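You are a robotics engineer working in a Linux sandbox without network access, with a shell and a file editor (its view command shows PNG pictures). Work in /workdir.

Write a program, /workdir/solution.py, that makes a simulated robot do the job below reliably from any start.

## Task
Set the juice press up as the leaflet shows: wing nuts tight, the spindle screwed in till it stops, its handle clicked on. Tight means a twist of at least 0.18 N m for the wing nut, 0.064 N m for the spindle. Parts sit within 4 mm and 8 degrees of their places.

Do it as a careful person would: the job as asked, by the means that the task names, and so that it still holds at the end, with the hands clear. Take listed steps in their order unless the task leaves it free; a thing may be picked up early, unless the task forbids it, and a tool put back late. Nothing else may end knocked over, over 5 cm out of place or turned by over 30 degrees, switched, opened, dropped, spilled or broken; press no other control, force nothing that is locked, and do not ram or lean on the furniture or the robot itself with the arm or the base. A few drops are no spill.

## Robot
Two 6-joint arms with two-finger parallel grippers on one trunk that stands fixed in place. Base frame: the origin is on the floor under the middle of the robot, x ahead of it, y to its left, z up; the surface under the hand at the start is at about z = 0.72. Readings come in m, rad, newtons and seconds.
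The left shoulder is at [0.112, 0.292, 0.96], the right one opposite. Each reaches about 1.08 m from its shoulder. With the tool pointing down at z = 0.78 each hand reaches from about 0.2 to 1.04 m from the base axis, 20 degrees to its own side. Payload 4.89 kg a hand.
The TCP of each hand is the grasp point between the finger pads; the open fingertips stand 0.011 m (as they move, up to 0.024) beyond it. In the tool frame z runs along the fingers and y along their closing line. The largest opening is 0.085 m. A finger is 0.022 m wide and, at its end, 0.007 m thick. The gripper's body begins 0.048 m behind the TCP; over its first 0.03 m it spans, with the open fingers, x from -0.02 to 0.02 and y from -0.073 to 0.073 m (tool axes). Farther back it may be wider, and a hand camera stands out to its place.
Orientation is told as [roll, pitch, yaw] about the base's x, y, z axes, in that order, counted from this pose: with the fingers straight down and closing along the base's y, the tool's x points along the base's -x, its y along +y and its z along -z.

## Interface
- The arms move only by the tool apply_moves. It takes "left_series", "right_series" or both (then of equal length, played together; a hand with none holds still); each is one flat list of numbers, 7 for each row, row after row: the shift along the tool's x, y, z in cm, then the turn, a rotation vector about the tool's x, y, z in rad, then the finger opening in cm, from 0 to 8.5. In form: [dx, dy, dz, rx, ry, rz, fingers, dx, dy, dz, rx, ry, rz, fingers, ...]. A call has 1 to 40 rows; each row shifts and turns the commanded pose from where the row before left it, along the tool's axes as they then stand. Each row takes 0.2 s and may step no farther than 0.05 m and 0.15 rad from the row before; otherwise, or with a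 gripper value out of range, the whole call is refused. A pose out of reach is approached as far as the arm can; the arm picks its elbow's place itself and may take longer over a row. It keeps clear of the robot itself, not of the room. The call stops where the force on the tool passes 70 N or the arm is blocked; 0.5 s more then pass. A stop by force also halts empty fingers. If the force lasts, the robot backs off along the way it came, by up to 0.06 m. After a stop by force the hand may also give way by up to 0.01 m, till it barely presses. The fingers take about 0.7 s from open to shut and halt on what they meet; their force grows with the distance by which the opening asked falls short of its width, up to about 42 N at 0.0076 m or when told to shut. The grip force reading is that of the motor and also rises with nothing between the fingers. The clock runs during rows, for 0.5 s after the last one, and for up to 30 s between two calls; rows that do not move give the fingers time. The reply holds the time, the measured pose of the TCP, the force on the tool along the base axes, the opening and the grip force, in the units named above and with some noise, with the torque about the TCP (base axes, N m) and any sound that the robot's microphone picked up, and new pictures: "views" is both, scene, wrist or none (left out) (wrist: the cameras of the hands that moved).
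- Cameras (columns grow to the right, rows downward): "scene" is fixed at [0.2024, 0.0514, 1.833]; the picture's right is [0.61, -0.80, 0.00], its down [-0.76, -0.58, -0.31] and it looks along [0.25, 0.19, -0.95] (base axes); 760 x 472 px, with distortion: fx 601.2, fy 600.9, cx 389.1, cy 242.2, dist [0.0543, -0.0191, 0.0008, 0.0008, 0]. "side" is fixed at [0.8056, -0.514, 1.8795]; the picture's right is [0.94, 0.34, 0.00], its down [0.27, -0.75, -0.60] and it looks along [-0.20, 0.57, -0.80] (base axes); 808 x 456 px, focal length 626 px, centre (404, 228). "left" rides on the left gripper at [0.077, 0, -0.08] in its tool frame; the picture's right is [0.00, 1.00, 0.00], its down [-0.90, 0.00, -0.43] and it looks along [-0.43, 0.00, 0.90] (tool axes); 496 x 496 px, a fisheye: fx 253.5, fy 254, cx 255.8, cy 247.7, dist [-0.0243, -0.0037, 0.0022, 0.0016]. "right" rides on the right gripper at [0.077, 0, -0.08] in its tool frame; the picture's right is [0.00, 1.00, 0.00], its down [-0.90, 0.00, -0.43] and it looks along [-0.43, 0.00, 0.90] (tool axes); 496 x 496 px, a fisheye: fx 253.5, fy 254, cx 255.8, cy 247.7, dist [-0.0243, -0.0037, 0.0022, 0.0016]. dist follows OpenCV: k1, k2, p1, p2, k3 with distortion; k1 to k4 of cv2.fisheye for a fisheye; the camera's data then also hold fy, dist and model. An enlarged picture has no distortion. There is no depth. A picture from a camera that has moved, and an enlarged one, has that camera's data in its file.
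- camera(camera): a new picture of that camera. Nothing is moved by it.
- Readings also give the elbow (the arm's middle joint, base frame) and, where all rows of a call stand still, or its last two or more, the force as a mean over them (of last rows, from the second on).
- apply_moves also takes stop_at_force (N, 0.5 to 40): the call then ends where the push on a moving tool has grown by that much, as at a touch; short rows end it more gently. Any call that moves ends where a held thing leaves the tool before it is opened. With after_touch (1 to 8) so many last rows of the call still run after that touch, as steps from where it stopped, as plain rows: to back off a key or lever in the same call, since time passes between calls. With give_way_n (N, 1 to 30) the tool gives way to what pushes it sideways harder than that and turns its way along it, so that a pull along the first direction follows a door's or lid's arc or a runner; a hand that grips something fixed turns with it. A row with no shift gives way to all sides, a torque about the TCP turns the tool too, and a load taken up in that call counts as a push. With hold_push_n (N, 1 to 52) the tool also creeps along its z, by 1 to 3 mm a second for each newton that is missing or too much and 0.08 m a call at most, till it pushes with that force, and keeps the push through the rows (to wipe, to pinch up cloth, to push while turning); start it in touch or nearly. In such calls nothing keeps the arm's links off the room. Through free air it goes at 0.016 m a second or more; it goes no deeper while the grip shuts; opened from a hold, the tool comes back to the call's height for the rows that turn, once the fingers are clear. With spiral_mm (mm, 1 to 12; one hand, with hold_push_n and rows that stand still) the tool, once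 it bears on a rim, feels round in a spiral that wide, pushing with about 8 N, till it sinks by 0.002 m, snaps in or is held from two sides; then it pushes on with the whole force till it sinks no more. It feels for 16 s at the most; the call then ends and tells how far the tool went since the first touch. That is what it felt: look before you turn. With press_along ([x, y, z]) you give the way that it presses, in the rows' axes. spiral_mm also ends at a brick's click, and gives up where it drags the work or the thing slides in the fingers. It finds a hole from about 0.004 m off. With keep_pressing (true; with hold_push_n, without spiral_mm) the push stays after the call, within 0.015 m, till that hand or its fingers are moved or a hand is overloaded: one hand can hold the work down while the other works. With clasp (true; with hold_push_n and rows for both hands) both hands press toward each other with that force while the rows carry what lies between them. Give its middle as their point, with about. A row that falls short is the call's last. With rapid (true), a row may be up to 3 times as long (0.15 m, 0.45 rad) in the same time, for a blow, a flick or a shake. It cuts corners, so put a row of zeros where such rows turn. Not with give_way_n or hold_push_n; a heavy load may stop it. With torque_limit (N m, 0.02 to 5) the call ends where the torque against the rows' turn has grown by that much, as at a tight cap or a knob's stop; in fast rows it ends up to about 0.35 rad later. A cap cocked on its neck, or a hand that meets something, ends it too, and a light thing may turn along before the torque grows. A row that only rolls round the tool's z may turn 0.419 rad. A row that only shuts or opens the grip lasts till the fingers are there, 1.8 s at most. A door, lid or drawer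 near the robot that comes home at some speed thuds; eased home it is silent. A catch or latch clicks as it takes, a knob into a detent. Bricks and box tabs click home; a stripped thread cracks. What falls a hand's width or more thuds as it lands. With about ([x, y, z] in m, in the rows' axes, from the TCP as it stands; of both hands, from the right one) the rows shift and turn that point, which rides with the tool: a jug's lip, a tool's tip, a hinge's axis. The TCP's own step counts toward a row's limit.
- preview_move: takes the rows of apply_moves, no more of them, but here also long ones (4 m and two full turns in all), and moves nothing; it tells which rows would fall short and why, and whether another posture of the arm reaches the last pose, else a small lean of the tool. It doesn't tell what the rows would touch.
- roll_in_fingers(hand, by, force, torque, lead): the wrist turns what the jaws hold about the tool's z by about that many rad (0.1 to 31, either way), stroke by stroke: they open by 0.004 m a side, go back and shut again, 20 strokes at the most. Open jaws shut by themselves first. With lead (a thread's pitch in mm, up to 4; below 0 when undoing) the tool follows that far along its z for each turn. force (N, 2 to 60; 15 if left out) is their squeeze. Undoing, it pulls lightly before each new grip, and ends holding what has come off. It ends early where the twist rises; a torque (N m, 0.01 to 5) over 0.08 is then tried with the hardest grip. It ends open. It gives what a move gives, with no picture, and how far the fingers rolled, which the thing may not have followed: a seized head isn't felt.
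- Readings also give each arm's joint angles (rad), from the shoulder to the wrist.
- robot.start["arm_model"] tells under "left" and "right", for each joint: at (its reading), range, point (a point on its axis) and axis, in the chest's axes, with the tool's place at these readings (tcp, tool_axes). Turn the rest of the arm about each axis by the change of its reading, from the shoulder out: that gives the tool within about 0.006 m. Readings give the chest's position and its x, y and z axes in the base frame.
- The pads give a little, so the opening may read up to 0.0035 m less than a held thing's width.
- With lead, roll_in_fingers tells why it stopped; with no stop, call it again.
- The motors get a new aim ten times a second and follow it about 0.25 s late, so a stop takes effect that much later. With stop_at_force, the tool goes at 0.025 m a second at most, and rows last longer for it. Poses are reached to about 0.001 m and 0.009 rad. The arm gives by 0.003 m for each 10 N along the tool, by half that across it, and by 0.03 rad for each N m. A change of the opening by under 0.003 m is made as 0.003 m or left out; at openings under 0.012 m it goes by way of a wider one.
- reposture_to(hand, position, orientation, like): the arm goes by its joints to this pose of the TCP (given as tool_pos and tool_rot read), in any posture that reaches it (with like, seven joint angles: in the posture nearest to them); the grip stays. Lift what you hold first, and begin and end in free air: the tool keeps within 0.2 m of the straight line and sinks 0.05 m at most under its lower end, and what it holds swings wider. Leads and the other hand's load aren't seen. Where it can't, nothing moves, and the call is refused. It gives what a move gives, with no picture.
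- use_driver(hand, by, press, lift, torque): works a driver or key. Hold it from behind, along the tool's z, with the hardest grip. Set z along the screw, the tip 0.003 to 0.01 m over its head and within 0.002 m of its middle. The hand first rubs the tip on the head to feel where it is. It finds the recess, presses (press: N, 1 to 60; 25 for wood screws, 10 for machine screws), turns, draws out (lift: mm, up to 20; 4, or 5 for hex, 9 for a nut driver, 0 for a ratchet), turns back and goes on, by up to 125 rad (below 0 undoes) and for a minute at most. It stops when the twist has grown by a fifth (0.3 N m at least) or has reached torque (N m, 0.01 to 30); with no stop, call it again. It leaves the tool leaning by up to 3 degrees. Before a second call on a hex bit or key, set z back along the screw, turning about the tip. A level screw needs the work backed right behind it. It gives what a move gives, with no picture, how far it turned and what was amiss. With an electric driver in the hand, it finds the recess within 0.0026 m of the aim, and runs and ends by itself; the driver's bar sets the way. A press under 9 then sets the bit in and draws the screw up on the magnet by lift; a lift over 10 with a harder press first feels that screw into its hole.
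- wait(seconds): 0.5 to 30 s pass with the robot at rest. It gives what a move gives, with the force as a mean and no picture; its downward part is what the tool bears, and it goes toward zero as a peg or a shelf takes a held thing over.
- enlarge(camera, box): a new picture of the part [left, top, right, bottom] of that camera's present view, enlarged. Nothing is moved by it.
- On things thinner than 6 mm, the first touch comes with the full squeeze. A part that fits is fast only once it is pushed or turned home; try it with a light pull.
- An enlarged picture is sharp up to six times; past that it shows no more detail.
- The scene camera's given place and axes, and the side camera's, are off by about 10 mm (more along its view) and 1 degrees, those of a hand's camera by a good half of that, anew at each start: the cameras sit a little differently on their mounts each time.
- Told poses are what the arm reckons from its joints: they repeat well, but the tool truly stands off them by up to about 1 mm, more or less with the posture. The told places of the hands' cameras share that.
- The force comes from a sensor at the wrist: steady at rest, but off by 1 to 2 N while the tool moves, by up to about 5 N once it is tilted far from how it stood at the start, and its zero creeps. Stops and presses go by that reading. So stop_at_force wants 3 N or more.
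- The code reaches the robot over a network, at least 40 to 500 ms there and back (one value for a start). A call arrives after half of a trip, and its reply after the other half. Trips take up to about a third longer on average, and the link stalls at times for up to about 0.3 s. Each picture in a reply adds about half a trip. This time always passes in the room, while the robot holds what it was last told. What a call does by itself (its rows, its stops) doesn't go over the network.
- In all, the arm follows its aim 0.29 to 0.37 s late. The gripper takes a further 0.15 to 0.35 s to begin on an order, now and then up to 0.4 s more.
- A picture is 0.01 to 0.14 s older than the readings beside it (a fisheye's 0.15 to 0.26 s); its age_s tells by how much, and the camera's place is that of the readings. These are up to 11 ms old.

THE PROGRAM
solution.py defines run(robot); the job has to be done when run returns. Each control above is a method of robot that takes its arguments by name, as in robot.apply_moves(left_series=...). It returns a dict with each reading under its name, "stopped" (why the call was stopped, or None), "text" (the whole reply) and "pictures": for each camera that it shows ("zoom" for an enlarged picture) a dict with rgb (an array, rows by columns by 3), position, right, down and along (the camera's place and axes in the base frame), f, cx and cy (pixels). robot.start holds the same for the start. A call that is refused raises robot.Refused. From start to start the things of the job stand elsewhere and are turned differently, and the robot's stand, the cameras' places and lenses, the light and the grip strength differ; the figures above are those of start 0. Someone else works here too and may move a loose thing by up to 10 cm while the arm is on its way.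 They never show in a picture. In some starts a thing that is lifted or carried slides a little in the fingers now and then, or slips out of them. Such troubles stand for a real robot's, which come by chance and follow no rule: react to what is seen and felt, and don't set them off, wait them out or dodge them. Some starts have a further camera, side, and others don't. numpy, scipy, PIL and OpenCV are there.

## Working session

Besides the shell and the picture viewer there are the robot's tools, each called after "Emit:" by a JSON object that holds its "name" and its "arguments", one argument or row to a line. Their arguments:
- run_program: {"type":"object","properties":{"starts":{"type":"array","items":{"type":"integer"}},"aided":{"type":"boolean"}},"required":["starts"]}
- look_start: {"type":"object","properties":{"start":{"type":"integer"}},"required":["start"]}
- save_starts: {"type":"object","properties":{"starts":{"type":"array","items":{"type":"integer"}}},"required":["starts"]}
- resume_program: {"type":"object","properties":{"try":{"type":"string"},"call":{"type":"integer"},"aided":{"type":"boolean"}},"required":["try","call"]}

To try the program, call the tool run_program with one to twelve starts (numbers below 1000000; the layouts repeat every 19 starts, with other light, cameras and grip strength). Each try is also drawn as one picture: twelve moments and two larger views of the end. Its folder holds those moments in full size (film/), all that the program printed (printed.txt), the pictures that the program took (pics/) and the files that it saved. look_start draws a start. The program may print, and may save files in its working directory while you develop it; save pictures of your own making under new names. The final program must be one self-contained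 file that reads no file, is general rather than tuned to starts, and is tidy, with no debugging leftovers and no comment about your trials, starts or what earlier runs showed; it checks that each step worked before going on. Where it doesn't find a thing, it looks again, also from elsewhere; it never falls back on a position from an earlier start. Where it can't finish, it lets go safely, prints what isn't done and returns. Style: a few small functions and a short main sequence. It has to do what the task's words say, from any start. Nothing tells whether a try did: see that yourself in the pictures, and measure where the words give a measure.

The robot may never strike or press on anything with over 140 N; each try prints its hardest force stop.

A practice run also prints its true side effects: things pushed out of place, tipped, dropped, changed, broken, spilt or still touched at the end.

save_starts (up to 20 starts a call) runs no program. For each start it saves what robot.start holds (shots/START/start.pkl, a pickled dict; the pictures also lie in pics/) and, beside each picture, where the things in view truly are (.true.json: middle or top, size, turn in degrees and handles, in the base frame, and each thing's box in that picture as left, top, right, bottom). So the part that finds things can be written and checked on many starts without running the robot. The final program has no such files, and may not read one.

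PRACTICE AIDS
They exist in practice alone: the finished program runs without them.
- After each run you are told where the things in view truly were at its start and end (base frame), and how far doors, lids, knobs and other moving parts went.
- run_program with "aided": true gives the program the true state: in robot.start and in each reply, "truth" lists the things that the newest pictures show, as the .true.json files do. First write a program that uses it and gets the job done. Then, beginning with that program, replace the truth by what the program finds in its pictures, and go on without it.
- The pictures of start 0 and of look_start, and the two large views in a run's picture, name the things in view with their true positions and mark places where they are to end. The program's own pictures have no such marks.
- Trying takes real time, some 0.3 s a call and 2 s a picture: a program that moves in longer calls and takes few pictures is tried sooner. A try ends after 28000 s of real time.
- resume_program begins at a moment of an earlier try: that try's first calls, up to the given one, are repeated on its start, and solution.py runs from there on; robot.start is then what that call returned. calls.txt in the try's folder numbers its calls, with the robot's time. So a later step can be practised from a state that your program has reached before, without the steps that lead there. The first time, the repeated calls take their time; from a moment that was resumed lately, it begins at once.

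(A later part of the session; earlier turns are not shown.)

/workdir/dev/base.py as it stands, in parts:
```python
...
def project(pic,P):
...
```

View /workdir/pics/m.png

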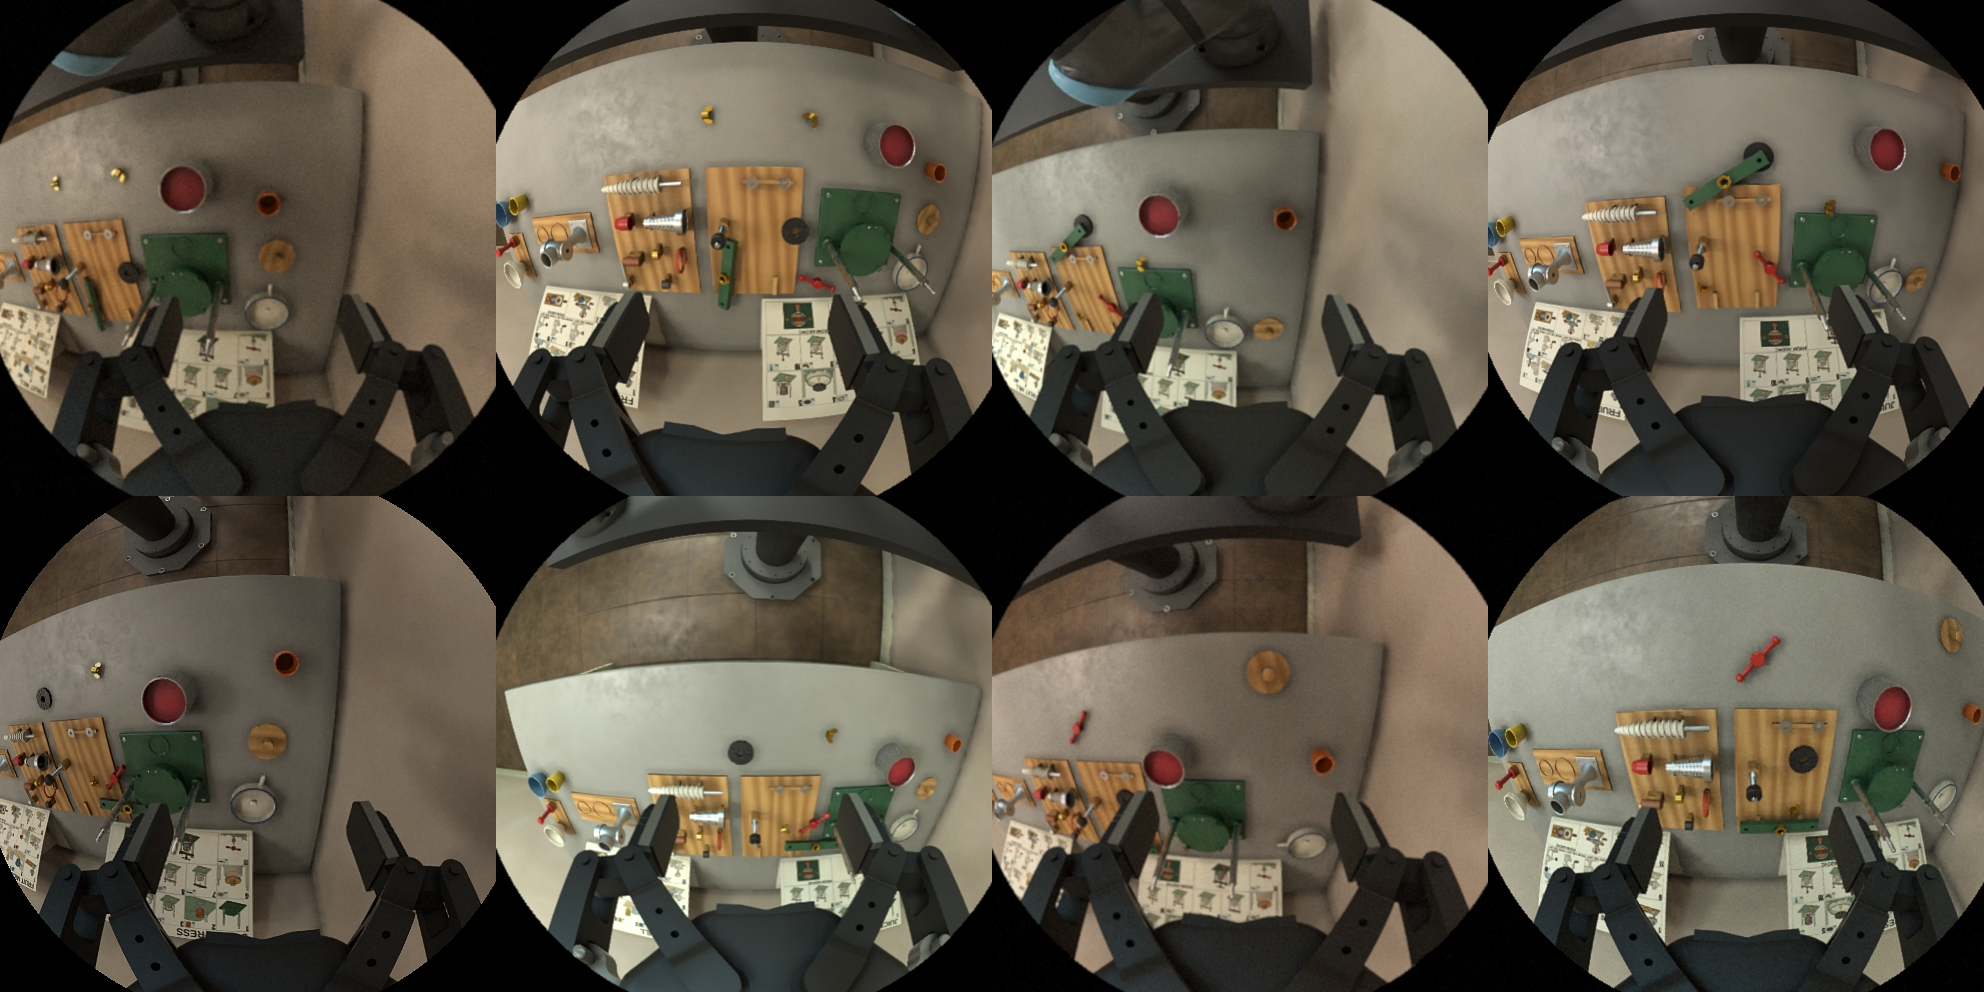

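```bash
cd /workdir; mkdir -p src; cat > src/00_head.py <<'EOF'
"""Sets the juice press up as its leaflet shows.

Every part is a small model of convex solids. The hand cameras are calibrated on the
press frame; parts are found by colour and placed by fitting their edges; grips are chosen
by checking the hand and arm against all that is known to stand around.
"""
import itertools

import cv2
import numpy as np
from scipy.spatial import ConvexHull
from scipy.spatial.transform import Rotation

MM = 0.001
X, Y, Z = np.eye(3)


class Trouble(Exception):
    """A step did not work out."""


EOF
cat > src/10_geom.py <<'EOF'
# ---------------------------------------------------------------- poses and solids

def pose(at=(0, 0, 0), turn=(0, 0, 0)):
    """4x4 pose from a place and a rotation vector."""
    T = np.eye(4)
    T[:3, :3] = cv2.Rodrigues(np.array(turn, float))[0]
    T[:3, 3] = at
    return T


def spin(axis, degrees):
    return pose(turn=axis * np.radians(degrees))


def inv(T):
    return np.linalg.inv(T)


def put(T, points):
    return points @ T[:3, :3].T + T[:3, 3]


def unit(v):
    return v / (np.linalg.norm(v, axis=-1, keepdims=True) + 1e-12)


def turn_of(T):
    return Rotation.from_matrix(T[:3, :3]).as_rotvec()


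def apart(A, B):
    """Distance and angle between two poses."""
    return np.linalg.norm(A[:3, 3] - B[:3, 3]), np.linalg.norm(turn_of(inv(A) @ B))


def lean(T):
    """Angle of a pose's z from the vertical, in degrees."""
    return np.degrees(np.arccos(np.clip(T[2, 2], -1, 1)))


def lathe(*rings, at=(0, 0, 0), axis=Z):
    """Corners of a turned body from (radius, height) pairs, in mm."""
    n = 48 if max(r for r, _ in rings) > 18 else 24
    a = np.arange(n) * 2 * np.pi / n
    rim = np.c_[np.cos(a), np.sin(a)] / np.cos(np.pi / n) ** 0.7
    points = np.vstack([np.c_[r * rim, np.full(n, z)] for r, z in rings])
    return np.roll(points, np.argmax(axis) + 1, axis=1) + at


def block(xs, ys, zs, T=np.eye(4)):
    """Corners of a box from its spans, in mm."""
    return put(T, np.array(list(itertools.product(xs, ys, zs)), float))


class Solid:
    """A convex body, perhaps with bores along z, as bounding planes and edge samples."""

    def __init__(self, corners, colour=None, bores=(), drawn=True):
        self.corners, self.colour = corners * MM, colour
        self.middle = (self.corners.min(0) + self.corners.max(0)) / 2
        self.radius = np.linalg.norm(self.corners - self.middle, axis=1).max()
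        self.planes, self.edges = self.outline(self.corners, drawn)
        self.bores = []
        for bore in bores:
            planes, edges = self.outline(bore * MM, drawn)
            self.bores.append(planes[abs(planes[:, 2]) < 0.9])
            edges = edges[edges[:, 12] > 0]
            edges[:, 6:12] = np.tile(Z, 2) * np.sign(edges[:, 8:9] + edges[:, 11:12])
            self.edges = np.vstack([self.edges, edges])

    @staticmethod
    def outline(corners, drawn):
        """Planes, and rows of (point, tangent, two face normals, is a crease, length)."""
        hull, rows = ConvexHull(corners), []
        for i, j in ((i, j) for i, js in enumerate(hull.neighbors) for j in js if j > i and drawn):
            m, n = hull.equations[[i, j], :3]
            if m @ n < 0.9999:
                a, b = corners[np.intersect1d(hull.simplices[i], hull.simplices[j])]
                length = np.linalg.norm(b - a)
                count = int(np.clip(np.ceil(np.sqrt(length / MM) * 1.5 - 2), 1, 20))
                rows += [np.r_[a + (b - a) * (k + 0.5) / count, unit(b - a), m, n, m @ n < 0.85,
                               length / count] for k in range(count)]
        return np.unique(hull.equations.round(7), axis=0), np.reshape(rows, (-1, 14))

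    def hides(self, points, eye):
        """Which points this body hides from the eye."""
        def span(planes):
            height = planes[:, :3] @ eye + planes[:, 3]
            slope = (points - eye) @ planes[:, :3].T
            t = -height / np.where(abs(slope) < 1e-12, 1e-12, slope)
            return (np.where(slope < 0, t, 0).max(1).clip(0),
                    np.where(slope >= 0, t, 1).min(1).clip(None, 1))
        enter, leave = span(self.planes)
        hidden = (leave - enter) * np.linalg.norm(points - eye, axis=1) > 0.6 * MM
        for bore in self.bores:
            first, last = span(bore)
            hidden &= (first > enter + 0.002) | (last < leave - 0.002)
        return hidden

    def distance(self, points):
        """Distance of points from the body; negative inside."""
        d = (points @ self.planes[:, :3].T + self.planes[:, 3]).max(1)
        for bore in self.bores:
            d = np.maximum(d, -(points @ bore[:, :3].T + bore[:, 3]).max(1))
        return d


class Model:
    """A rigid thing made of solids."""

    def __init__(self, name, *solids):
        self.name, self.solids = name, solids
        self.edges = np.vstack([s.edges for s in solids])
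        self.owner = np.concatenate([np.full(len(s.edges), i) for i, s in enumerate(solids)])
        self.corners = np.vstack([s.corners for s in solids])
        self.middle = (self.corners.min(0) + self.corners.max(0)) / 2
        self.radius = np.linalg.norm(self.corners - self.middle, axis=1).max()

    def hides(self, T, points, eye):
        back = inv(T)
        points, eye = put(back, points), put(back, eye)
        way, hidden = unit(points - eye), np.zeros(len(points), bool)
        for s in self.solids:
            off = s.middle - eye
            near = ~hidden & (off @ off - (way @ off) ** 2 < s.radius ** 2)
            if near.any():
                hidden[near] = s.hides(points[near], eye)
        return hidden

    def distance(self, T, points):
        points = put(inv(T), points)
        return np.min([s.distance(points) for s in self.solids], axis=0)

    def seen_edges(self, T, eye, others=()):
        """Indices of the edge samples that show from the eye, and which of them are outline."""
        sight = put(inv(T), eye) - self.edges[:, :3]
        a, b = ((sight * self.edges[:, k:k + 3]).sum(1) > 0 for k in (6, 9))
        shown = np.flatnonzero((a != b) | (self.edges[:, 12] > 0) & a & b)
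        for model, at in [(self, T), *others]:
            shown = shown[~model.hides(at, put(T, self.edges[shown, :3]), eye)]
        return shown, (a != b)[shown]


EOF
cat > dev/view.py <<'EOF'
import numpy as np, cv2
def load(*names, g=None):
    import glob
    g = {} if g is None else g
    for f in sorted(glob.glob('/workdir/src/*.py')):
        if not names or any(f.split('/')[-1].startswith(n) for n in names):
            exec(compile(open(f).read(), f, 'exec'), g)
    return g
def mont(ims,out='pics/m.png',cols=3,size=None):
    ims=[cv2.resize(i,(size,int(size*i.shape[0]/i.shape[1])),interpolation=cv2.INTER_AREA) if size else i for i in ims]
    h=max(i.shape[0] for i in ims); w=max(i.shape[1] for i in ims); rows=-(-len(ims)//cols)
    W=np.zeros((rows*h,cols*w,3),np.uint8)
    for k,i in enumerate(ims): W[k//cols*h:k//cols*h+i.shape[0],k%cols*w:k%cols*w+i.shape[1]]=i
    cv2.imwrite(out,W[...,::-1])
def overlay(view,things,others=(),scale=1,crop=None,text=''):
    im=cv2.resize(view.rgb,None,fx=scale,fy=scale,interpolation=cv2.INTER_CUBIC); alluv=[]
    for m,T in things:
        k,sil=m.seen_edges(T,view.eye,[o for o in others if o[0] is not m])
        P=m.edges[k,:3]@T[:3,:3].T+T[:3,3]
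        uv=(view.project(P)+.5)*scale-.5; alluv.append(uv)
        for (u,v),s in zip(uv,sil):
            if abs(u)<5000 and abs(v)<5000: cv2.circle(im,(int(round(u*16)),int(round(v*16))),16,(0,255,255) if s else (255,0,255),-1,cv2.LINE_AA,4)
    if crop and len(np.vstack(alluv)):
        uv=np.vstack(alluv); c=(uv.min(0)+uv.max(0))/2; w=max((uv.max(0)-uv.min(0)).max()*.6,20)
        s=crop/2/w; im=cv2.warpAffine(im,np.array([[s,0,crop/2-s*c[0]],[0,s,crop/2-s*c[1]]]),(crop,crop),flags=cv2.INTER_LINEAR)
    if text: cv2.putText(im,text,(3,14),0,.45,(255,255,0),1,cv2.LINE_AA)
    return im
EOF
cat > dev/tri.py <<'EOF'
import sys; sys.path.insert(0,'dev')
from base import *
L=pickle.load(open('runs/003_start0/log.pkl','rb'))
x=np.array([1.79,-.76,5.99,-5.8,11.28,.42])/1000
def cam(i):
    p=L[i][2]; A=np.array([p['right'],p['down'],p['along']]).T
    return p['position']+A@x[:3],A@Rot.from_rotvec(x[3:]).as_matrix(),p
def ray(i,u,v):
    c,A,p=cam(i); d=A@[(u+.5-p['cx'])/p['f'],(v+.5-p['cy'])/p['f'],1]; return c,d/np.linalg.norm(d)
def tri(*obs):
    S=np.zeros((3,3)); b=np.zeros(3); R=[]
    for U,V in obs:
        i=[1,3,5,7,9][int(V//496*3+U//496)]; c,d=ray(i,U%496,V%496); M=np.eye(3)-np.outer(d,d); S+=M; b+=M@c; R.append((M,c))
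    P=np.linalg.solve(S,b); return (P*1000).round(1),[round(1000*np.linalg.norm(M@(P-c)),1) for M,c in R]
print('bolt front right',tri((120,102),(573,61),(1101,322),(401,591),(851,653+0) if 0 else (664,876) if 0 else (401,591)))
print('bolt front left',tri((341,102),(873,63),(1074,119),(375,801),(664,876)))
print('bolt back right',tri((120,307),(1291,323),(171,591),(851,653)))
print('bolt back left',tri((341,307),(1301,121),(628,684)))
print('peg r',tri((215,150),(709,192),(1139,276),(338,727),(774,833)))
print('peg l',tri((241,150),(738,192),(1137,251),(336,749),(750,836)))
print('stud l',tri((434,233),(1214,283),(551,873)))
print('stud r',tri((255,733),(973,818)))
print('post top l',tri((400,237),(1218,239),(579,836),(875,446)))
print('post top r',tri((34,236),(253,693),(935,791),(571,446)))
print('ped centre',tri((229,239),(724,236),(749,746)))
print('ring',tri((231,121),(724,83),(1110,231),(369,705)))
print('lug fl',tri((292,176),(788,200),(1160,205),(307,790),(700,820)))
print('lug br',tri((166,302),(672,287),(1291,317),(182,676),(805,680)))
print('corner fl top',tri((358,87),(901,34),(1057,96),(650,890)))
print('corner br top',tri((105,323),(151,569),(866,633)))
print('collar l',tri((833,194),(1226,131),(641,753)))
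EOF
python3 dev/tri.py
```

```text
bolt front right (array([468.7, 177.3, 734.2]), [np.float64(0.2), np.float64(0.5), np.float64(0.4), np.float64(0.4), np.float64(0.4)])
bolt front left (array([468.5, 347. , 734.7]), [np.float64(0.2), np.float64(1.0), np.float64(0.5), np.float64(0.7), np.float64(0.8)])
bolt back right (array([627.1, 177.1, 734.1]), [np.float64(1.0), np.float64(2.2), np.float64(0.6), np.float64(0.7)])
bolt back left (array([626.8, 346.9, 734.1]), [np.float64(0.3), np.float64(0.4), np.float64(0.2)])
peg r (array([515.9, 253.8, 791.2]), [np.float64(0.5), np.float64(0.8), np.float64(0.8), np.float64(0.5), np.float64(0.5)])
peg l (array([515.8, 270.8, 790.1]), [np.float64(0.5), np.float64(0.8), np.float64(1.5), np.float64(0.6), np.float64(0.9)])
stud l (array([574.7, 340. , 949. ]), [np.float64(0.8), np.float64(0.4), np.float64(0.7)])
stud r (array([574.1, 183.9, 950. ]), [np.float64(0.4), np.float64(0.4)])
post top l (array([575.2, 340. , 914.7]), [np.float64(1.2), np.float64(0.1), np.float64(0.8), np.float64(2.1)])
post top r (array([574.3, 184.6, 914.7]), [np.float64(0.5), np.float64(0.9), np.float64(0.3), np.float64(1.2)])
ped centre (array([574.8, 262.1, 775.1]), [np.float64(0.4), np.float64(0.1), np.float64(0.4)])
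ring (array([483.2, 262. , 733.7]), [np.float64(0.3), np.float64(1.0), np.float64(2.0), np.float64(1.7)])
lug fl (array([531.6, 303.5, 784.8]), [np.float64(1.3), np.float64(2.6), np.float64(1.4), np.float64(2.1), np.float64(1.8)])
lug br (array([617.6, 220.8, 788.5]), [np.float64(1.3), np.float64(2.8), np.float64(4.3), np.float64(2.2), np.float64(1.4)])
corner fl top (array([455.3, 361.6, 727.4]), [np.float64(0.5), np.float64(0.7), np.float64(1.6), np.float64(0.7)])
corner br top (array([639.5, 163.5, 728.6]), [np.float64(0.3), np.float64(0.4), np.float64(0.2)])
collar l (array([573.8, 342.2, 738.1]), [np.float64(2.1), np.float64(2.0), np.float64(3.4)])
```

```bash
cd /workdir; cat > src/20_models.py <<'EOF'
# ---------------------------------------------------------------- the kit (mm, z up)

def wing(side):
    outline = [(7, 3), (13.5, 4.5), (19, 15), (17, 21), (11.5, 21), (6, 12.5)]
    return Solid(np.array([(side * x, y, z) for x, z in outline for y in (-1.5, 1.5)]), 'brass')


def hole(radius, low, high, x=0):
    return lathe((radius, low), (radius, high), at=(x, 0, 0))


POST_Y, POST_TOP, STUD_TOP, PEDESTAL_TOP, RING_X = 78, 195, 230, 57, -92
FRAME = Model(
    'press frame',
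    Solid(block((-119, 64), (-98, 98), (0, 10)), 'green'),
    Solid(lathe((44, 10), (44, 52)), 'green'),
    Solid(lathe((63, 52), (63, PEDESTAL_TOP)), 'green'),
    Solid(lathe((26, 10), (26, 14), at=(RING_X, 0, 0)), 'green', [hole(22.7, 10, 14, RING_X)]),
    *[Solid(lathe((5, 10), (5, 14), at=(x, y, 0))) for x in (-106.5, 52) for y in (-85, 85)],
    *[Solid(lathe((2, 57), (2, 70), at=(-59, y, 0))) for y in (-8.5, 8.5)],
    *[Solid(block((55, 62), (-6, 6), (57, 65), spin(Z, a)), 'green') for a in (45, 135, 225, 315)],
    *[Solid(lathe(*rings, at=(0, y, 0)), colour) for y in (-POST_Y, POST_Y) for colour, *rings in (
        ('green', (12, 10), (12, 22), (9, 26)), (None, (8, 26), (8, POST_TOP)),
        (None, (4, POST_TOP), (4, STUD_TOP - 1.5), (2.8, STUD_TOP)))])
BEAKER = Model('beaker', Solid(lathe((19.5, 0), (21.5, 2), (21.5, 41), (20.5, 42)), 'orange',
                               [hole(18.5, 3, 42)]))
PAN = Model(
    'pan',
    Solid(lathe((52.7, 0), (52.7, 22)), 'white', [hole(48.5, 3, 22)]),
    Solid(lathe((53.5, 22), (53.5, 24)), 'blue', [hole(50, 22, 24)]),
    Solid(lathe((48.5, 0), (48.5, 3)), 'white', drawn=False),
    Solid(lathe((7.7, 3), (7.7, 8), (6, 10)), 'white'),
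    Solid(lathe((5, -80.5), (5, -52), at=(0, 0, 8), axis=X), 'white'))
DISC = Model('drain disc', Solid(lathe((29.5, 0), (29.5, 10)), 'black', [hole(10, 0, 10)]))
BASKET = Model(
    'basket',
    Solid(lathe((43, 0), (43, 74), (42, 75)), None, [hole(40, 0, 75)]),
    Solid(lathe((40, 15), (40, 57)), 'red'))
PLATE = Model('pressing plate', Solid(lathe((39, 0), (39, 8)), 'wood'),
              Solid(lathe((12, 8), (12, 32)), 'wood'))
BEAM = Model(
    'cross beam',
    Solid(block((-92, 92), (-14, 14), (0, 16)), 'green',
          [hole(5, 0, 16, x) for x in (-POST_Y, POST_Y)]),
    Solid(lathe((13, 16), (13, 26)), 'brass', [hole(8, 16, 26)]))
WASHER = Model('washer', Solid(lathe((11.5, 0), (11.5, 3)), 'grey', [hole(4.3, 0, 3)]))
NUT = Model('wing nut', Solid(lathe((8, 0), (8, 12.5)), 'brass', [hole(4.5, 0, 12.5)]),
            wing(1), wing(-1))
SPINDLE = Model(
    'spindle',
    Solid(lathe((3, 0), (6, 3), (6, 85))),
    Solid(lathe((13.5, 85), (13.5, 101)), 'black'),
    Solid(lathe((5, 101), (5, 112), (4, 113))))
HANDLE = Model(
    'handle',
    Solid(lathe((12.5, 0), (12.5, 16.5), (10.8, 18)), 'red'),
    Solid(lathe((5, -42), (5, 42), at=(0, 0, 9), axis=X), 'red'),
    *[Solid(lathe((5, s * 39), (7.5, s * 42), (7.5, s * 48), (4, s * 52), at=(0, 0, 9), axis=X), 'red')
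      for s in (-1, 1)])
BOARD = Model(
    'parts board',
    Solid(block((-152.5, 152.5), (-100, 100), (0, 8)), 'wood'),
    Solid(block((-126.5, -119.5), (-23, 78), (8, 17)), 'wood'),
    *[Solid(block((98, 146), (y - 4.5, y + 4.5), (8, 18)), 'wood') for y in (-48, 48)],
    Solid(lathe((13, 8), (13, 40), at=(-33, -65, 0)), 'wood'))


EOF
cat > src/30_view.py <<'EOF'
# ---------------------------------------------------------------- pictures and fitting

# hue range (degrees), least saturation, most saturation, most brightness against the table's
COLOURS = {'red': (-22, 10, 0.48, 1, 9), 'orange': (9, 30, 0.68, 1, 9), 'brass': (30, 62, 0.70, 1, 9),
           'wood': (20, 46, 0.36, 0.70, 9), 'green': (95, 180, 0.22, 1, 9), 'blue': (200, 260, 0.28, 1, 9),
           'black': (-180, 360, 0, 0.45, 0.55), 'grey': (-180, 360, 0, 0.25, 9)}


class Lens:
    """What is learnt about one camera: its error on the mount and the table's colour in it."""

    def __init__(self, picture):
        self.error = np.eye(4)
        rgb = picture['rgb'].reshape(-1, 3).astype(np.float32) + 1
        grey = rgb[(rgb.min(1) > 50) & (rgb.min(1) > 0.7 * rgb.max(1))]
        self.table = np.median(grey, axis=0)


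class View:
    """One picture and the place it was taken from."""

    def __init__(self, picture, lens, cover=()):
        self.data, self.rgb, self.lens, self.cover = picture, picture['rgb'], lens, list(cover)
        self.told = pose(picture['position'], Rotation.from_matrix(
            np.array([picture['right'], picture['down'], picture['along']]).T).as_rotvec())
        self.size, self.maps = self.rgb.shape[1::-1], {}

    @property
    def eye(self):
        return put(self.told, self.lens.error[:3, 3])

    def project(self, points):
        """Pixel positions of points in the base frame."""
        d, (x, y, z) = self.data, put(inv(self.told @ self.lens.error), points).T
        k, r = d.get('dist', np.zeros(5)), np.hypot(x, y) + 1e-12
        if d.get('model') == 'fisheye':
            t = np.arctan2(r, z)
            gain = t * np.polyval([k[3], k[2], k[1], k[0], 1], t * t) / r
        else:
            z = np.maximum(z, 0.01)
            gain = np.polyval([k[4], k[1], k[0], 1], np.minimum(r / z, 1) ** 2) / z
        return np.stack([x * gain * d['f'] + d['cx'], y * gain * d.get('fy', d['f']) + d['cy']], -1) - 0.5

    def shows(self, pixels, margin=2):
        return np.all((pixels > margin) & (pixels < np.subtract(self.size, margin + 1)), axis=-1)

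    def colour(self, name):
        """Map from 0 to 1 of where the picture has this colour."""
        if name not in self.maps:
            rgb = cv2.GaussianBlur(self.rgb.astype(np.float32), (0, 0), 0.8) / self.lens.table
            hue, sat, value = cv2.split(cv2.cvtColor(rgb, cv2.COLOR_RGB2HSV))
            low, high, pale, deep, bright = COLOURS[name]
            hue = (hue - (low + high) / 2 + 180) % 360 - 180
            slack = np.minimum.reduce([((high - low) / 2 - abs(hue)) / 6, (bright - value) / 0.2,
                                       (sat - pale) / 0.1 + (pale == 0), (deep - sat) / 0.1 + (deep == 1)])
            self.maps[name] = np.clip(slack + 0.5, 0, 1)
        return self.maps[name]

    def tones(self, level):
        """The picture with even noise in light and dark, blurred for a search step of 2**level."""
        if level not in self.maps:
            tones = np.sqrt(self.rgb.astype(np.float32) / self.lens.table + 0.02)
            tones = 1.8 * tones - 0.8 * tones.mean(2, keepdims=True)
            self.maps[level] = cv2.GaussianBlur(tones, (0, 0), 0.7 * 2 ** level)
        return self.maps[level]


def sample(image, pixels):
    return cv2.remap(image, pixels.astype(np.float32), None, cv2.INTER_LINEAR,
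                     borderMode=cv2.BORDER_REPLICATE)


class Trace:
    """A model's visible edge samples in one view, and the picture's edges across each of them."""

    def __init__(self, model, T, view, reach, others):
        index, outline = model.seen_edges(T, view.eye, [*others, *view.cover])
        pixels = view.project(put(T, model.edges[index, :3]))
        keep = view.shows(pixels, 4)
        self.view, self.edges, self.pixels = view, model.edges[index[keep]], pixels[keep]
        if not keep.any():
            return
        points, outline, owner = put(T, self.edges[:, :3]), outline[keep], model.owner[index[keep]]
        along = view.project(points + self.edges[:, 3:6] @ T[:3, :3].T * MM) - self.pixels
        scale = view.data['f'] / np.linalg.norm(points - view.eye, axis=1).mean()
        self.weight = np.sqrt(np.linalg.norm(along, axis=1) * self.edges[:, 13] / MM).clip(0, 5)
        self.weight *= np.where(outline, 1, 0.6)
        along = unit(along)
        across = along[:, ::-1] * [1, -1]
        out = view.project(points + (self.edges[:, 6:9] + self.edges[:, 9:12]) @ T[:3, :3].T * MM)
        self.across = across * np.where(((out - self.pixels) * across).sum(1) < 0, -1, 1)[:, None]
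        self.spread = max(reach * scale, 0.9)
        level = int(np.clip(np.round(np.log2(self.spread / 4)), 0, 3))
        steps = np.arange(-14, 15) * 2.0 ** level
        line = self.pixels[:, None] + self.across[:, None] * steps[:, None]
        left, mid, right = (sample(view.tones(level), line + along[:, None] * s * 1.5 * 2 ** level)
                            for s in (-1, 0, 1))
        rise = np.linalg.norm(np.gradient(left + mid + right, axis=1), axis=2) / 3
        rise = np.maximum(rise - np.linalg.norm(right - left, axis=2) / 3, 0)
        before, here, after = rise[:, :-2], rise[:, 1:-1], rise[:, 2:]
        shift = np.clip((after - before) / (2 * (2 * here - before - after) + 1e-9), -0.5, 0.5)
        self.offsets = steps[1:-1] + shift * 2 ** level
        self.strength = ((here >= before) & (here > after)) * here ** 2 / (here ** 2 + 0.03 ** 2)
        for i, solid in enumerate(model.solids):
            rows = outline & (owner == i)
            if solid.colour in COLOURS and rows.any():
                inside = sample(view.colour(solid.colour), line[rows, 1:-1] - self.across[rows, None] * 2.5 * 2 ** level)
                self.strength[rows] *= 0.25 + 0.75 * inside

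    def shifts(self, T):
        return ((self.view.project(put(T, self.edges[:, :3])) - self.pixels) * self.across).sum(1)

    def match(self, T):
        """For each sample: how far the best edge lies from it, and how well that edge supports it."""
        gaps = self.offsets - self.shifts(T)[:, None]
        support = self.strength * np.exp(-0.5 * (gaps / self.spread) ** 2)
        best = np.arange(len(gaps)), support.argmax(1)
        return gaps[best], support[best]


def nudge(model, T, step):
    """T shifted and turned, along the base axes, about the model's middle."""
    middle = put(T, model.middle)
    return pose(middle + step[:3], step[3:]) @ pose(-middle) @ T


def fit(model, T, views, freedom, reaches, others=(), lens=None):
    """Moves a model onto its edges in the views; returns the pose and a score from 0 to 1.

    freedom is how far the pose may be off (3 shifts, 3 turns) and reaches are the search widths,
    coarse to fine. If a lens is given, its mounting error is solved for as well.
    """
    spread = np.r_[freedom, [8 * MM] * 3 + [0.015] * 3 if lens else []] + 1e-7
    state, score = np.r_[np.zeros(6), np.r_[lens.error[:3, 3], turn_of(lens.error)] if lens else []], 0

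    def placed(state):
        if lens:
            lens.error = pose(state[6:9], state[9:])
        return nudge(model, T, state[:6])

    for reach in reaches:
        traces = [Trace(model, placed(state), view, reach, others) for view in views]
        traces = [t for t in traces if len(t.edges)]
        if sum(len(t.edges) for t in traces) < 12:
            return placed(state), 0
        slopes = np.array([np.concatenate([t.shifts(at) / t.spread for at in [placed(state + step)] for t in traces])
                           for step in np.eye(len(state)) * 1e-5]).T / 1e-5
        for _ in range(4):
            at = placed(state)
            gaps, support = np.hstack([np.divide(t.match(at), [[t.spread], [1]]) for t in traces])
            weight = np.concatenate([t.weight for t in traces])
            pull = slopes.T * support * weight / 4
            state = state + np.linalg.solve(pull @ slopes + np.diag(spread ** -2.0),
                                            pull @ gaps - state / spread ** 2)
        score = support @ weight / weight.sum()
    return placed(state), score


EOF
cat > dev/meas0.py <<'EOF'
import sys,pickle,time; sys.path.insert(0,'dev')
from view import *
globals().update(load())
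L=pickle.load(open('runs/003_start0/log.pkl','rb'))
lens=Lens(L[0][2]); print(lens.table)
x=np.array([1.79,-.76,5.99,-5.8,11.28,.42])/1000; lens.error=pose(x[:3],x[3:])
V=[View(l[2],lens) for l in L[:25]]
def report(model,T,views,reach=.0006,others=()):
    rows={}
    for v in views:
        t=Trace(model,T,v,reach,others)
        if not len(t.edges): continue
        gap,sup=t.match(T); E=t.edges
        own=[model.owner[np.argmin(np.linalg.norm(model.edges[:,:3]-e[:3],axis=1))] for e in E]
        P=put(T,E[:,:3]); sh=lambda d:((v.project(P+d@T[:3,:3].T*MM)-t.pixels)*t.across).sum(1)
        mid=np.array([model.solids[o].middle for o in own]); rad=(E[:,:3]-mid)*[1,1,0]
        J=np.c_[sh(unit(rad)),sh(0*P+Z),sh(0*P+X),sh(0*P+Y)]
        for k in range(len(E)):
            key=(int(own[k]),)+((round(float(np.linalg.norm(rad[k])*1000)),round(float(E[k,2])*1000,1)) if abs(E[k,5])<.1 else ('side',0))
            rows.setdefault(key,[]).append(np.r_[J[k],gap[k],sup[k]])
    for key,r in sorted(rows.items(),key=str):
        r=np.array(r)
        if len(r)<10: continue
        w=r[:,5]; A=r[:,:4].T*w; x=np.linalg.solve(A@r[:,:4]+np.eye(4)*2,A@r[:,4])
        print(key,len(r),'sup %.2f'%w.mean(),'dr dz dx dy',x.round(2))
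if __name__=='__main__':
    fv=[V[i] for i in (1,3,5,7,9)]
    t=time.time(); T,s=fit(FRAME,pose((.575,.262,.72)),fv,[.01,.01,1e-4,1e-4,1e-4,.05],[.002,.001,.0005,.0005],lens=lens); print(time.time()-t,s,T[:3,3],turn_of(T),lens.error[:3,3]*1000,turn_of(lens.error)*1000)
    mont([overlay(v,[(FRAME,T)],scale=2) for v in fv[:4]],cols=2)
    report(FRAME,T,fv,.001)
EOF
python3 dev/meas0.py
```

```text
[119. 115. 104.]
0.3574361801147461 0.44392899722460105 [0.57449377 0.26223946 0.72022601] [ 2.37161326e-05 -8.06434055e-05 -3.24560056e-03] [ 1.41468264 -0.39276825  6.27474122] [-3.89766379 11.62804573  4.88133022]
(0, 'side', 0) 24 sup 0.49 dr dz dx dy [ 0.07 -0.    0.04  0.17]
(0, 100, 10.0) 30 sup 0.64 dr dz dx dy [ 0.08 -0.2   0.14 -0.01]
(0, 102, 10.0) 16 sup 0.61 dr dz dx dy [ 0.18  0.17 -0.    0.12]
(0, 105, 10.0) 36 sup 0.59 dr dz dx dy [0.13 0.03 0.17 0.13]
(0, 109, 10.0) 20 sup 0.53 dr dz dx dy [ 0.15  0.03 -0.   -0.05]
(0, 110, 10.0) 18 sup 0.61 dr dz dx dy [ 0.14 -0.04  0.05 -0.  ]
(0, 114, 10.0) 20 sup 0.50 dr dz dx dy [0.26 0.2  0.   0.06]
(0, 117, 10.0) 18 sup 0.62 dr dz dx dy [ 0.02 -0.04  0.05 -0.  ]
(0, 119, 10.0) 18 sup 0.57 dr dz dx dy [ 0.21  0.07 -0.    0.02]
(0, 123, 10.0) 20 sup 0.60 dr dz dx dy [ 0.11  0.1   0.22 -0.  ]
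(0, 125, 10.0) 18 sup 0.53 dr dz dx dy [0.31 0.23 0.   0.07]
(0, 130, 10.0) 18 sup 0.64 dr dz dx dy [ 0.02 -0.03  0.16  0.  ]
(0, 131, 10.0) 18 sup 0.58 dr dz dx dy [ 0.17  0.16  0.   -0.12]
(0, 92, 10.0) 15 sup 0.61 dr dz dx dy [ 0.25 -0.28  0.28  0.  ]
(0, 94, 10.0) 14 sup 0.54 dr dz dx dy [ 0.43 -0.3   0.49  0.  ]
(0, 97, 10.0) 15 sup 0.64 dr dz dx dy [ 0.36 -0.13  0.28 -0.  ]
(0, 98, 10.0) 26 sup 0.63 dr dz dx dy [ 0.22  0.32 -0.    0.25]
(1, 44, 10.0) 41 sup 0.15 dr dz dx dy [ 0.28 -0.15 -0.2   0.06]
(10, 'side', 0) 42 sup 0.42 dr dz dx dy [-0.07  0.   -0.1   0.01]
(10, 4, 57.0) 10 sup 0.58 dr dz dx dy [-0.1   0.17 -0.11 -0.11]
(10, 4, 65.0) 20 sup 0.55 dr dz dx dy [0.35 0.33 0.03 0.03]
(10, 6, 57.0) 18 sup 0.29 dr dz dx dy [-0.4   0.23 -0.28  0.12]
(10, 6, 65.0) 40 sup 0.49 dr dz dx dy [ 0.21  0.21 -0.15  0.35]
(11, 'side', 0) 45 sup 0.34 dr dz dx dy [ 0.05  0.   -0.17 -0.18]
(11, 4, 57.0) 10 sup 0.49 dr dz dx dy [ 0.08 -0.18 -0.15  0.15]
(11, 4, 65.0) 20 sup 0.42 dr dz dx dy [-0.07 -0.19 -0.12  0.12]
(11, 6, 57.0) 20 sup 0.30 dr dz dx dy [-0.49 -0.04 -0.5   0.14]
(11, 6, 65.0) 40 sup 0.28 dr dz dx dy [ 0.11  0.   -0.29  0.02]
(12, 'side', 0) 42 sup 0.40 dr dz dx dy [-0.16 -0.    0.26  0.07]
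(12, 4, 57.0) 10 sup 0.41 dr dz dx dy [-0.09 -0.46  0.02  0.02]
(12, 4, 65.0) 20 sup 0.54 dr dz dx dy [-0.05 -0.44 -0.17 -0.17]
(12, 6, 57.0) 18 sup 0.25 dr dz dx dy [-0.4  -0.32 -0.23 -0.04]
(12, 6, 65.0) 40 sup 0.40 dr dz dx dy [ 0.18  0.01 -0.28 -0.31]
(13, 'side', 0) 42 sup 0.37 dr dz dx dy [-0.09  0.   -0.01 -0.13]
(13, 4, 65.0) 20 sup 0.50 dr dz dx dy [ 0.09 -0.15  0.09 -0.09]
(13, 6, 57.0) 18 sup 0.23 dr dz dx dy [-0.44  0.02 -0.07 -0.13]
(13, 6, 65.0) 40 sup 0.36 dr dz dx dy [ 0.2   0.02 -0.1  -0.37]
(14, 'side', 0) 32 sup 0.31 dr dz dx dy [0.53 0.16 0.05 0.05]
(14, 12, 10.0) 32 sup 0.50 dr dz dx dy [ 0.24  0.8  -0.11  0.21]
(14, 12, 22.0) 60 sup 0.34 dr dz dx dy [ 0.43  0.14  0.03 -0.  ]
(14, 9, 26.0) 58 sup 0.50 dr dz dx dy [ 0.36 -0.32 -0.12 -0.1 ]
(15, 'side', 0) 176 sup 0.80 dr dz dx dy [-0.16 -0.   -0.02  0.01]
(15, 8, 195.0) 80 sup 0.78 dr dz dx dy [-0.02  0.16 -0.13 -0.  ]
(15, 8, 26.0) 46 sup 0.43 dr dz dx dy [-0.06  0.93  0.2   0.07]
(16, 'side', 0) 48 sup 0.83 dr dz dx dy [-0.12 -0.   -0.07  0.01]
(16, 3, 230.0) 48 sup 0.69 dr dz dx dy [ 0.17 -0.47 -0.07  0.24]
(16, 4, 195.0) 48 sup 0.47 dr dz dx dy [-0.29  0.28 -0.09 -0.01]
(16, 4, 228.5) 54 sup 0.52 dr dz dx dy [-0.15 -0.41 -0.    0.06]
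(17, 'side', 0) 28 sup 0.43 dr dz dx dy [ 0.47 -0.    0.34  0.44]
(17, 12, 10.0) 33 sup 0.44 dr dz dx dy [0.24 0.09 0.28 0.3 ]
(17, 12, 22.0) 64 sup 0.40 dr dz dx dy [ 0.2  -0.16  0.11 -0.18]
(17, 9, 26.0) 61 sup 0.58 dr dz dx dy [ 0.14 -0.45  0.08  0.06]
(18, 'side', 0) 178 sup 0.68 dr dz dx dy [-0.17 -0.   -0.04  0.07]
(18, 8, 195.0) 96 sup 0.66 dr dz dx dy [-0.05  0.29 -0.   -0.27]
(18, 8, 26.0) 46 sup 0.51 dr dz dx dy [0.15 0.77 0.13 0.14]
(19, 'side', 0) 53 sup 0.71 dr dz dx dy [-0.01  0.   -0.07 -0.27]
(19, 3, 230.0) 72 sup 0.58 dr dz dx dy [ 0.11 -0.22  0.07 -0.23]
(19, 4, 195.0) 60 sup 0.53 dr dz dx dy [-0.15  0.61 -0.13 -0.27]
(19, 4, 228.5) 72 sup 0.48 dr dz dx dy [-0.16 -0.24  0.04 -0.04]
(2, 'side', 0) 16 sup 0.60 dr dz dx dy [-0.29 -0.   -0.03  0.08]
(2, 63, 52.0) 178 sup 0.38 dr dz dx dy [-0.38  0.82  0.39  0.  ]
(2, 63, 57.0) 634 sup 0.45 dr dz dx dy [ 0.3   0.75 -0.06 -0.09]
(3, 23, 14.0) 214 sup 0.65 dr dz dx dy [-0.29 -0.47  0.44 -0.29]
(3, 26, 10.0) 72 sup 0.63 dr dz dx dy [-0.24 -0.31  0.22 -0.1 ]
(3, 26, 14.0) 202 sup 0.67 dr dz dx dy [-0.02  0.03 -0.03  0.03]
(4, 'side', 0) 10 sup 0.64 dr dz dx dy [-0.47 -0.    0.12 -0.21]
(4, 5, 10.0) 60 sup 0.62 dr dz dx dy [-0.26  0.19  0.55  0.22]
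(4, 5, 14.0) 120 sup 0.78 dr dz dx dy [-0.43 -0.13  0.43 -0.17]
(5, 'side', 0) 10 sup 0.74 dr dz dx dy [-0.31 -0.   -0.08 -0.02]
(5, 5, 10.0) 60 sup 0.60 dr dz dx dy [-0.46 -0.03  0.27 -0.12]
(5, 5, 14.0) 120 sup 0.79 dr dz dx dy [-0.25 -0.51  0.33 -0.05]
(6, 5, 10.0) 50 sup 0.60 dr dz dx dy [-0.22  0.35 -0.12  0.27]
(6, 5, 14.0) 106 sup 0.78 dr dz dx dy [-0.26 -0.08 -0.12 -0.1 ]
(7, 5, 10.0) 52 sup 0.69 dr dz dx dy [-0.31  0.7   0.09 -0.2 ]
(7, 5, 14.0) 103 sup 0.90 dr dz dx dy [-0.16 -0.28  0.19 -0.07]
(8, 'side', 0) 40 sup 0.42 dr dz dx dy [ 0.02 -0.    0.27 -0.22]
(8, 2, 57.0) 60 sup 0.29 dr dz dx dy [-0.39  0.26 -0.4  -0.22]
(8, 2, 70.0) 120 sup 0.76 dr dz dx dy [-0.26  0.84 -0.01 -0.22]
(9, 'side', 0) 40 sup 0.43 dr dz dx dy [ 0.01  0.    0.24 -0.35]
(9, 2, 57.0) 58 sup 0.31 dr dz dx dy [-0.12  0.04 -0.71 -0.07]
(9, 2, 70.0) 120 sup 0.79 dr dz dx dy [-0.26  0.91 -0.02 -0.25]
```

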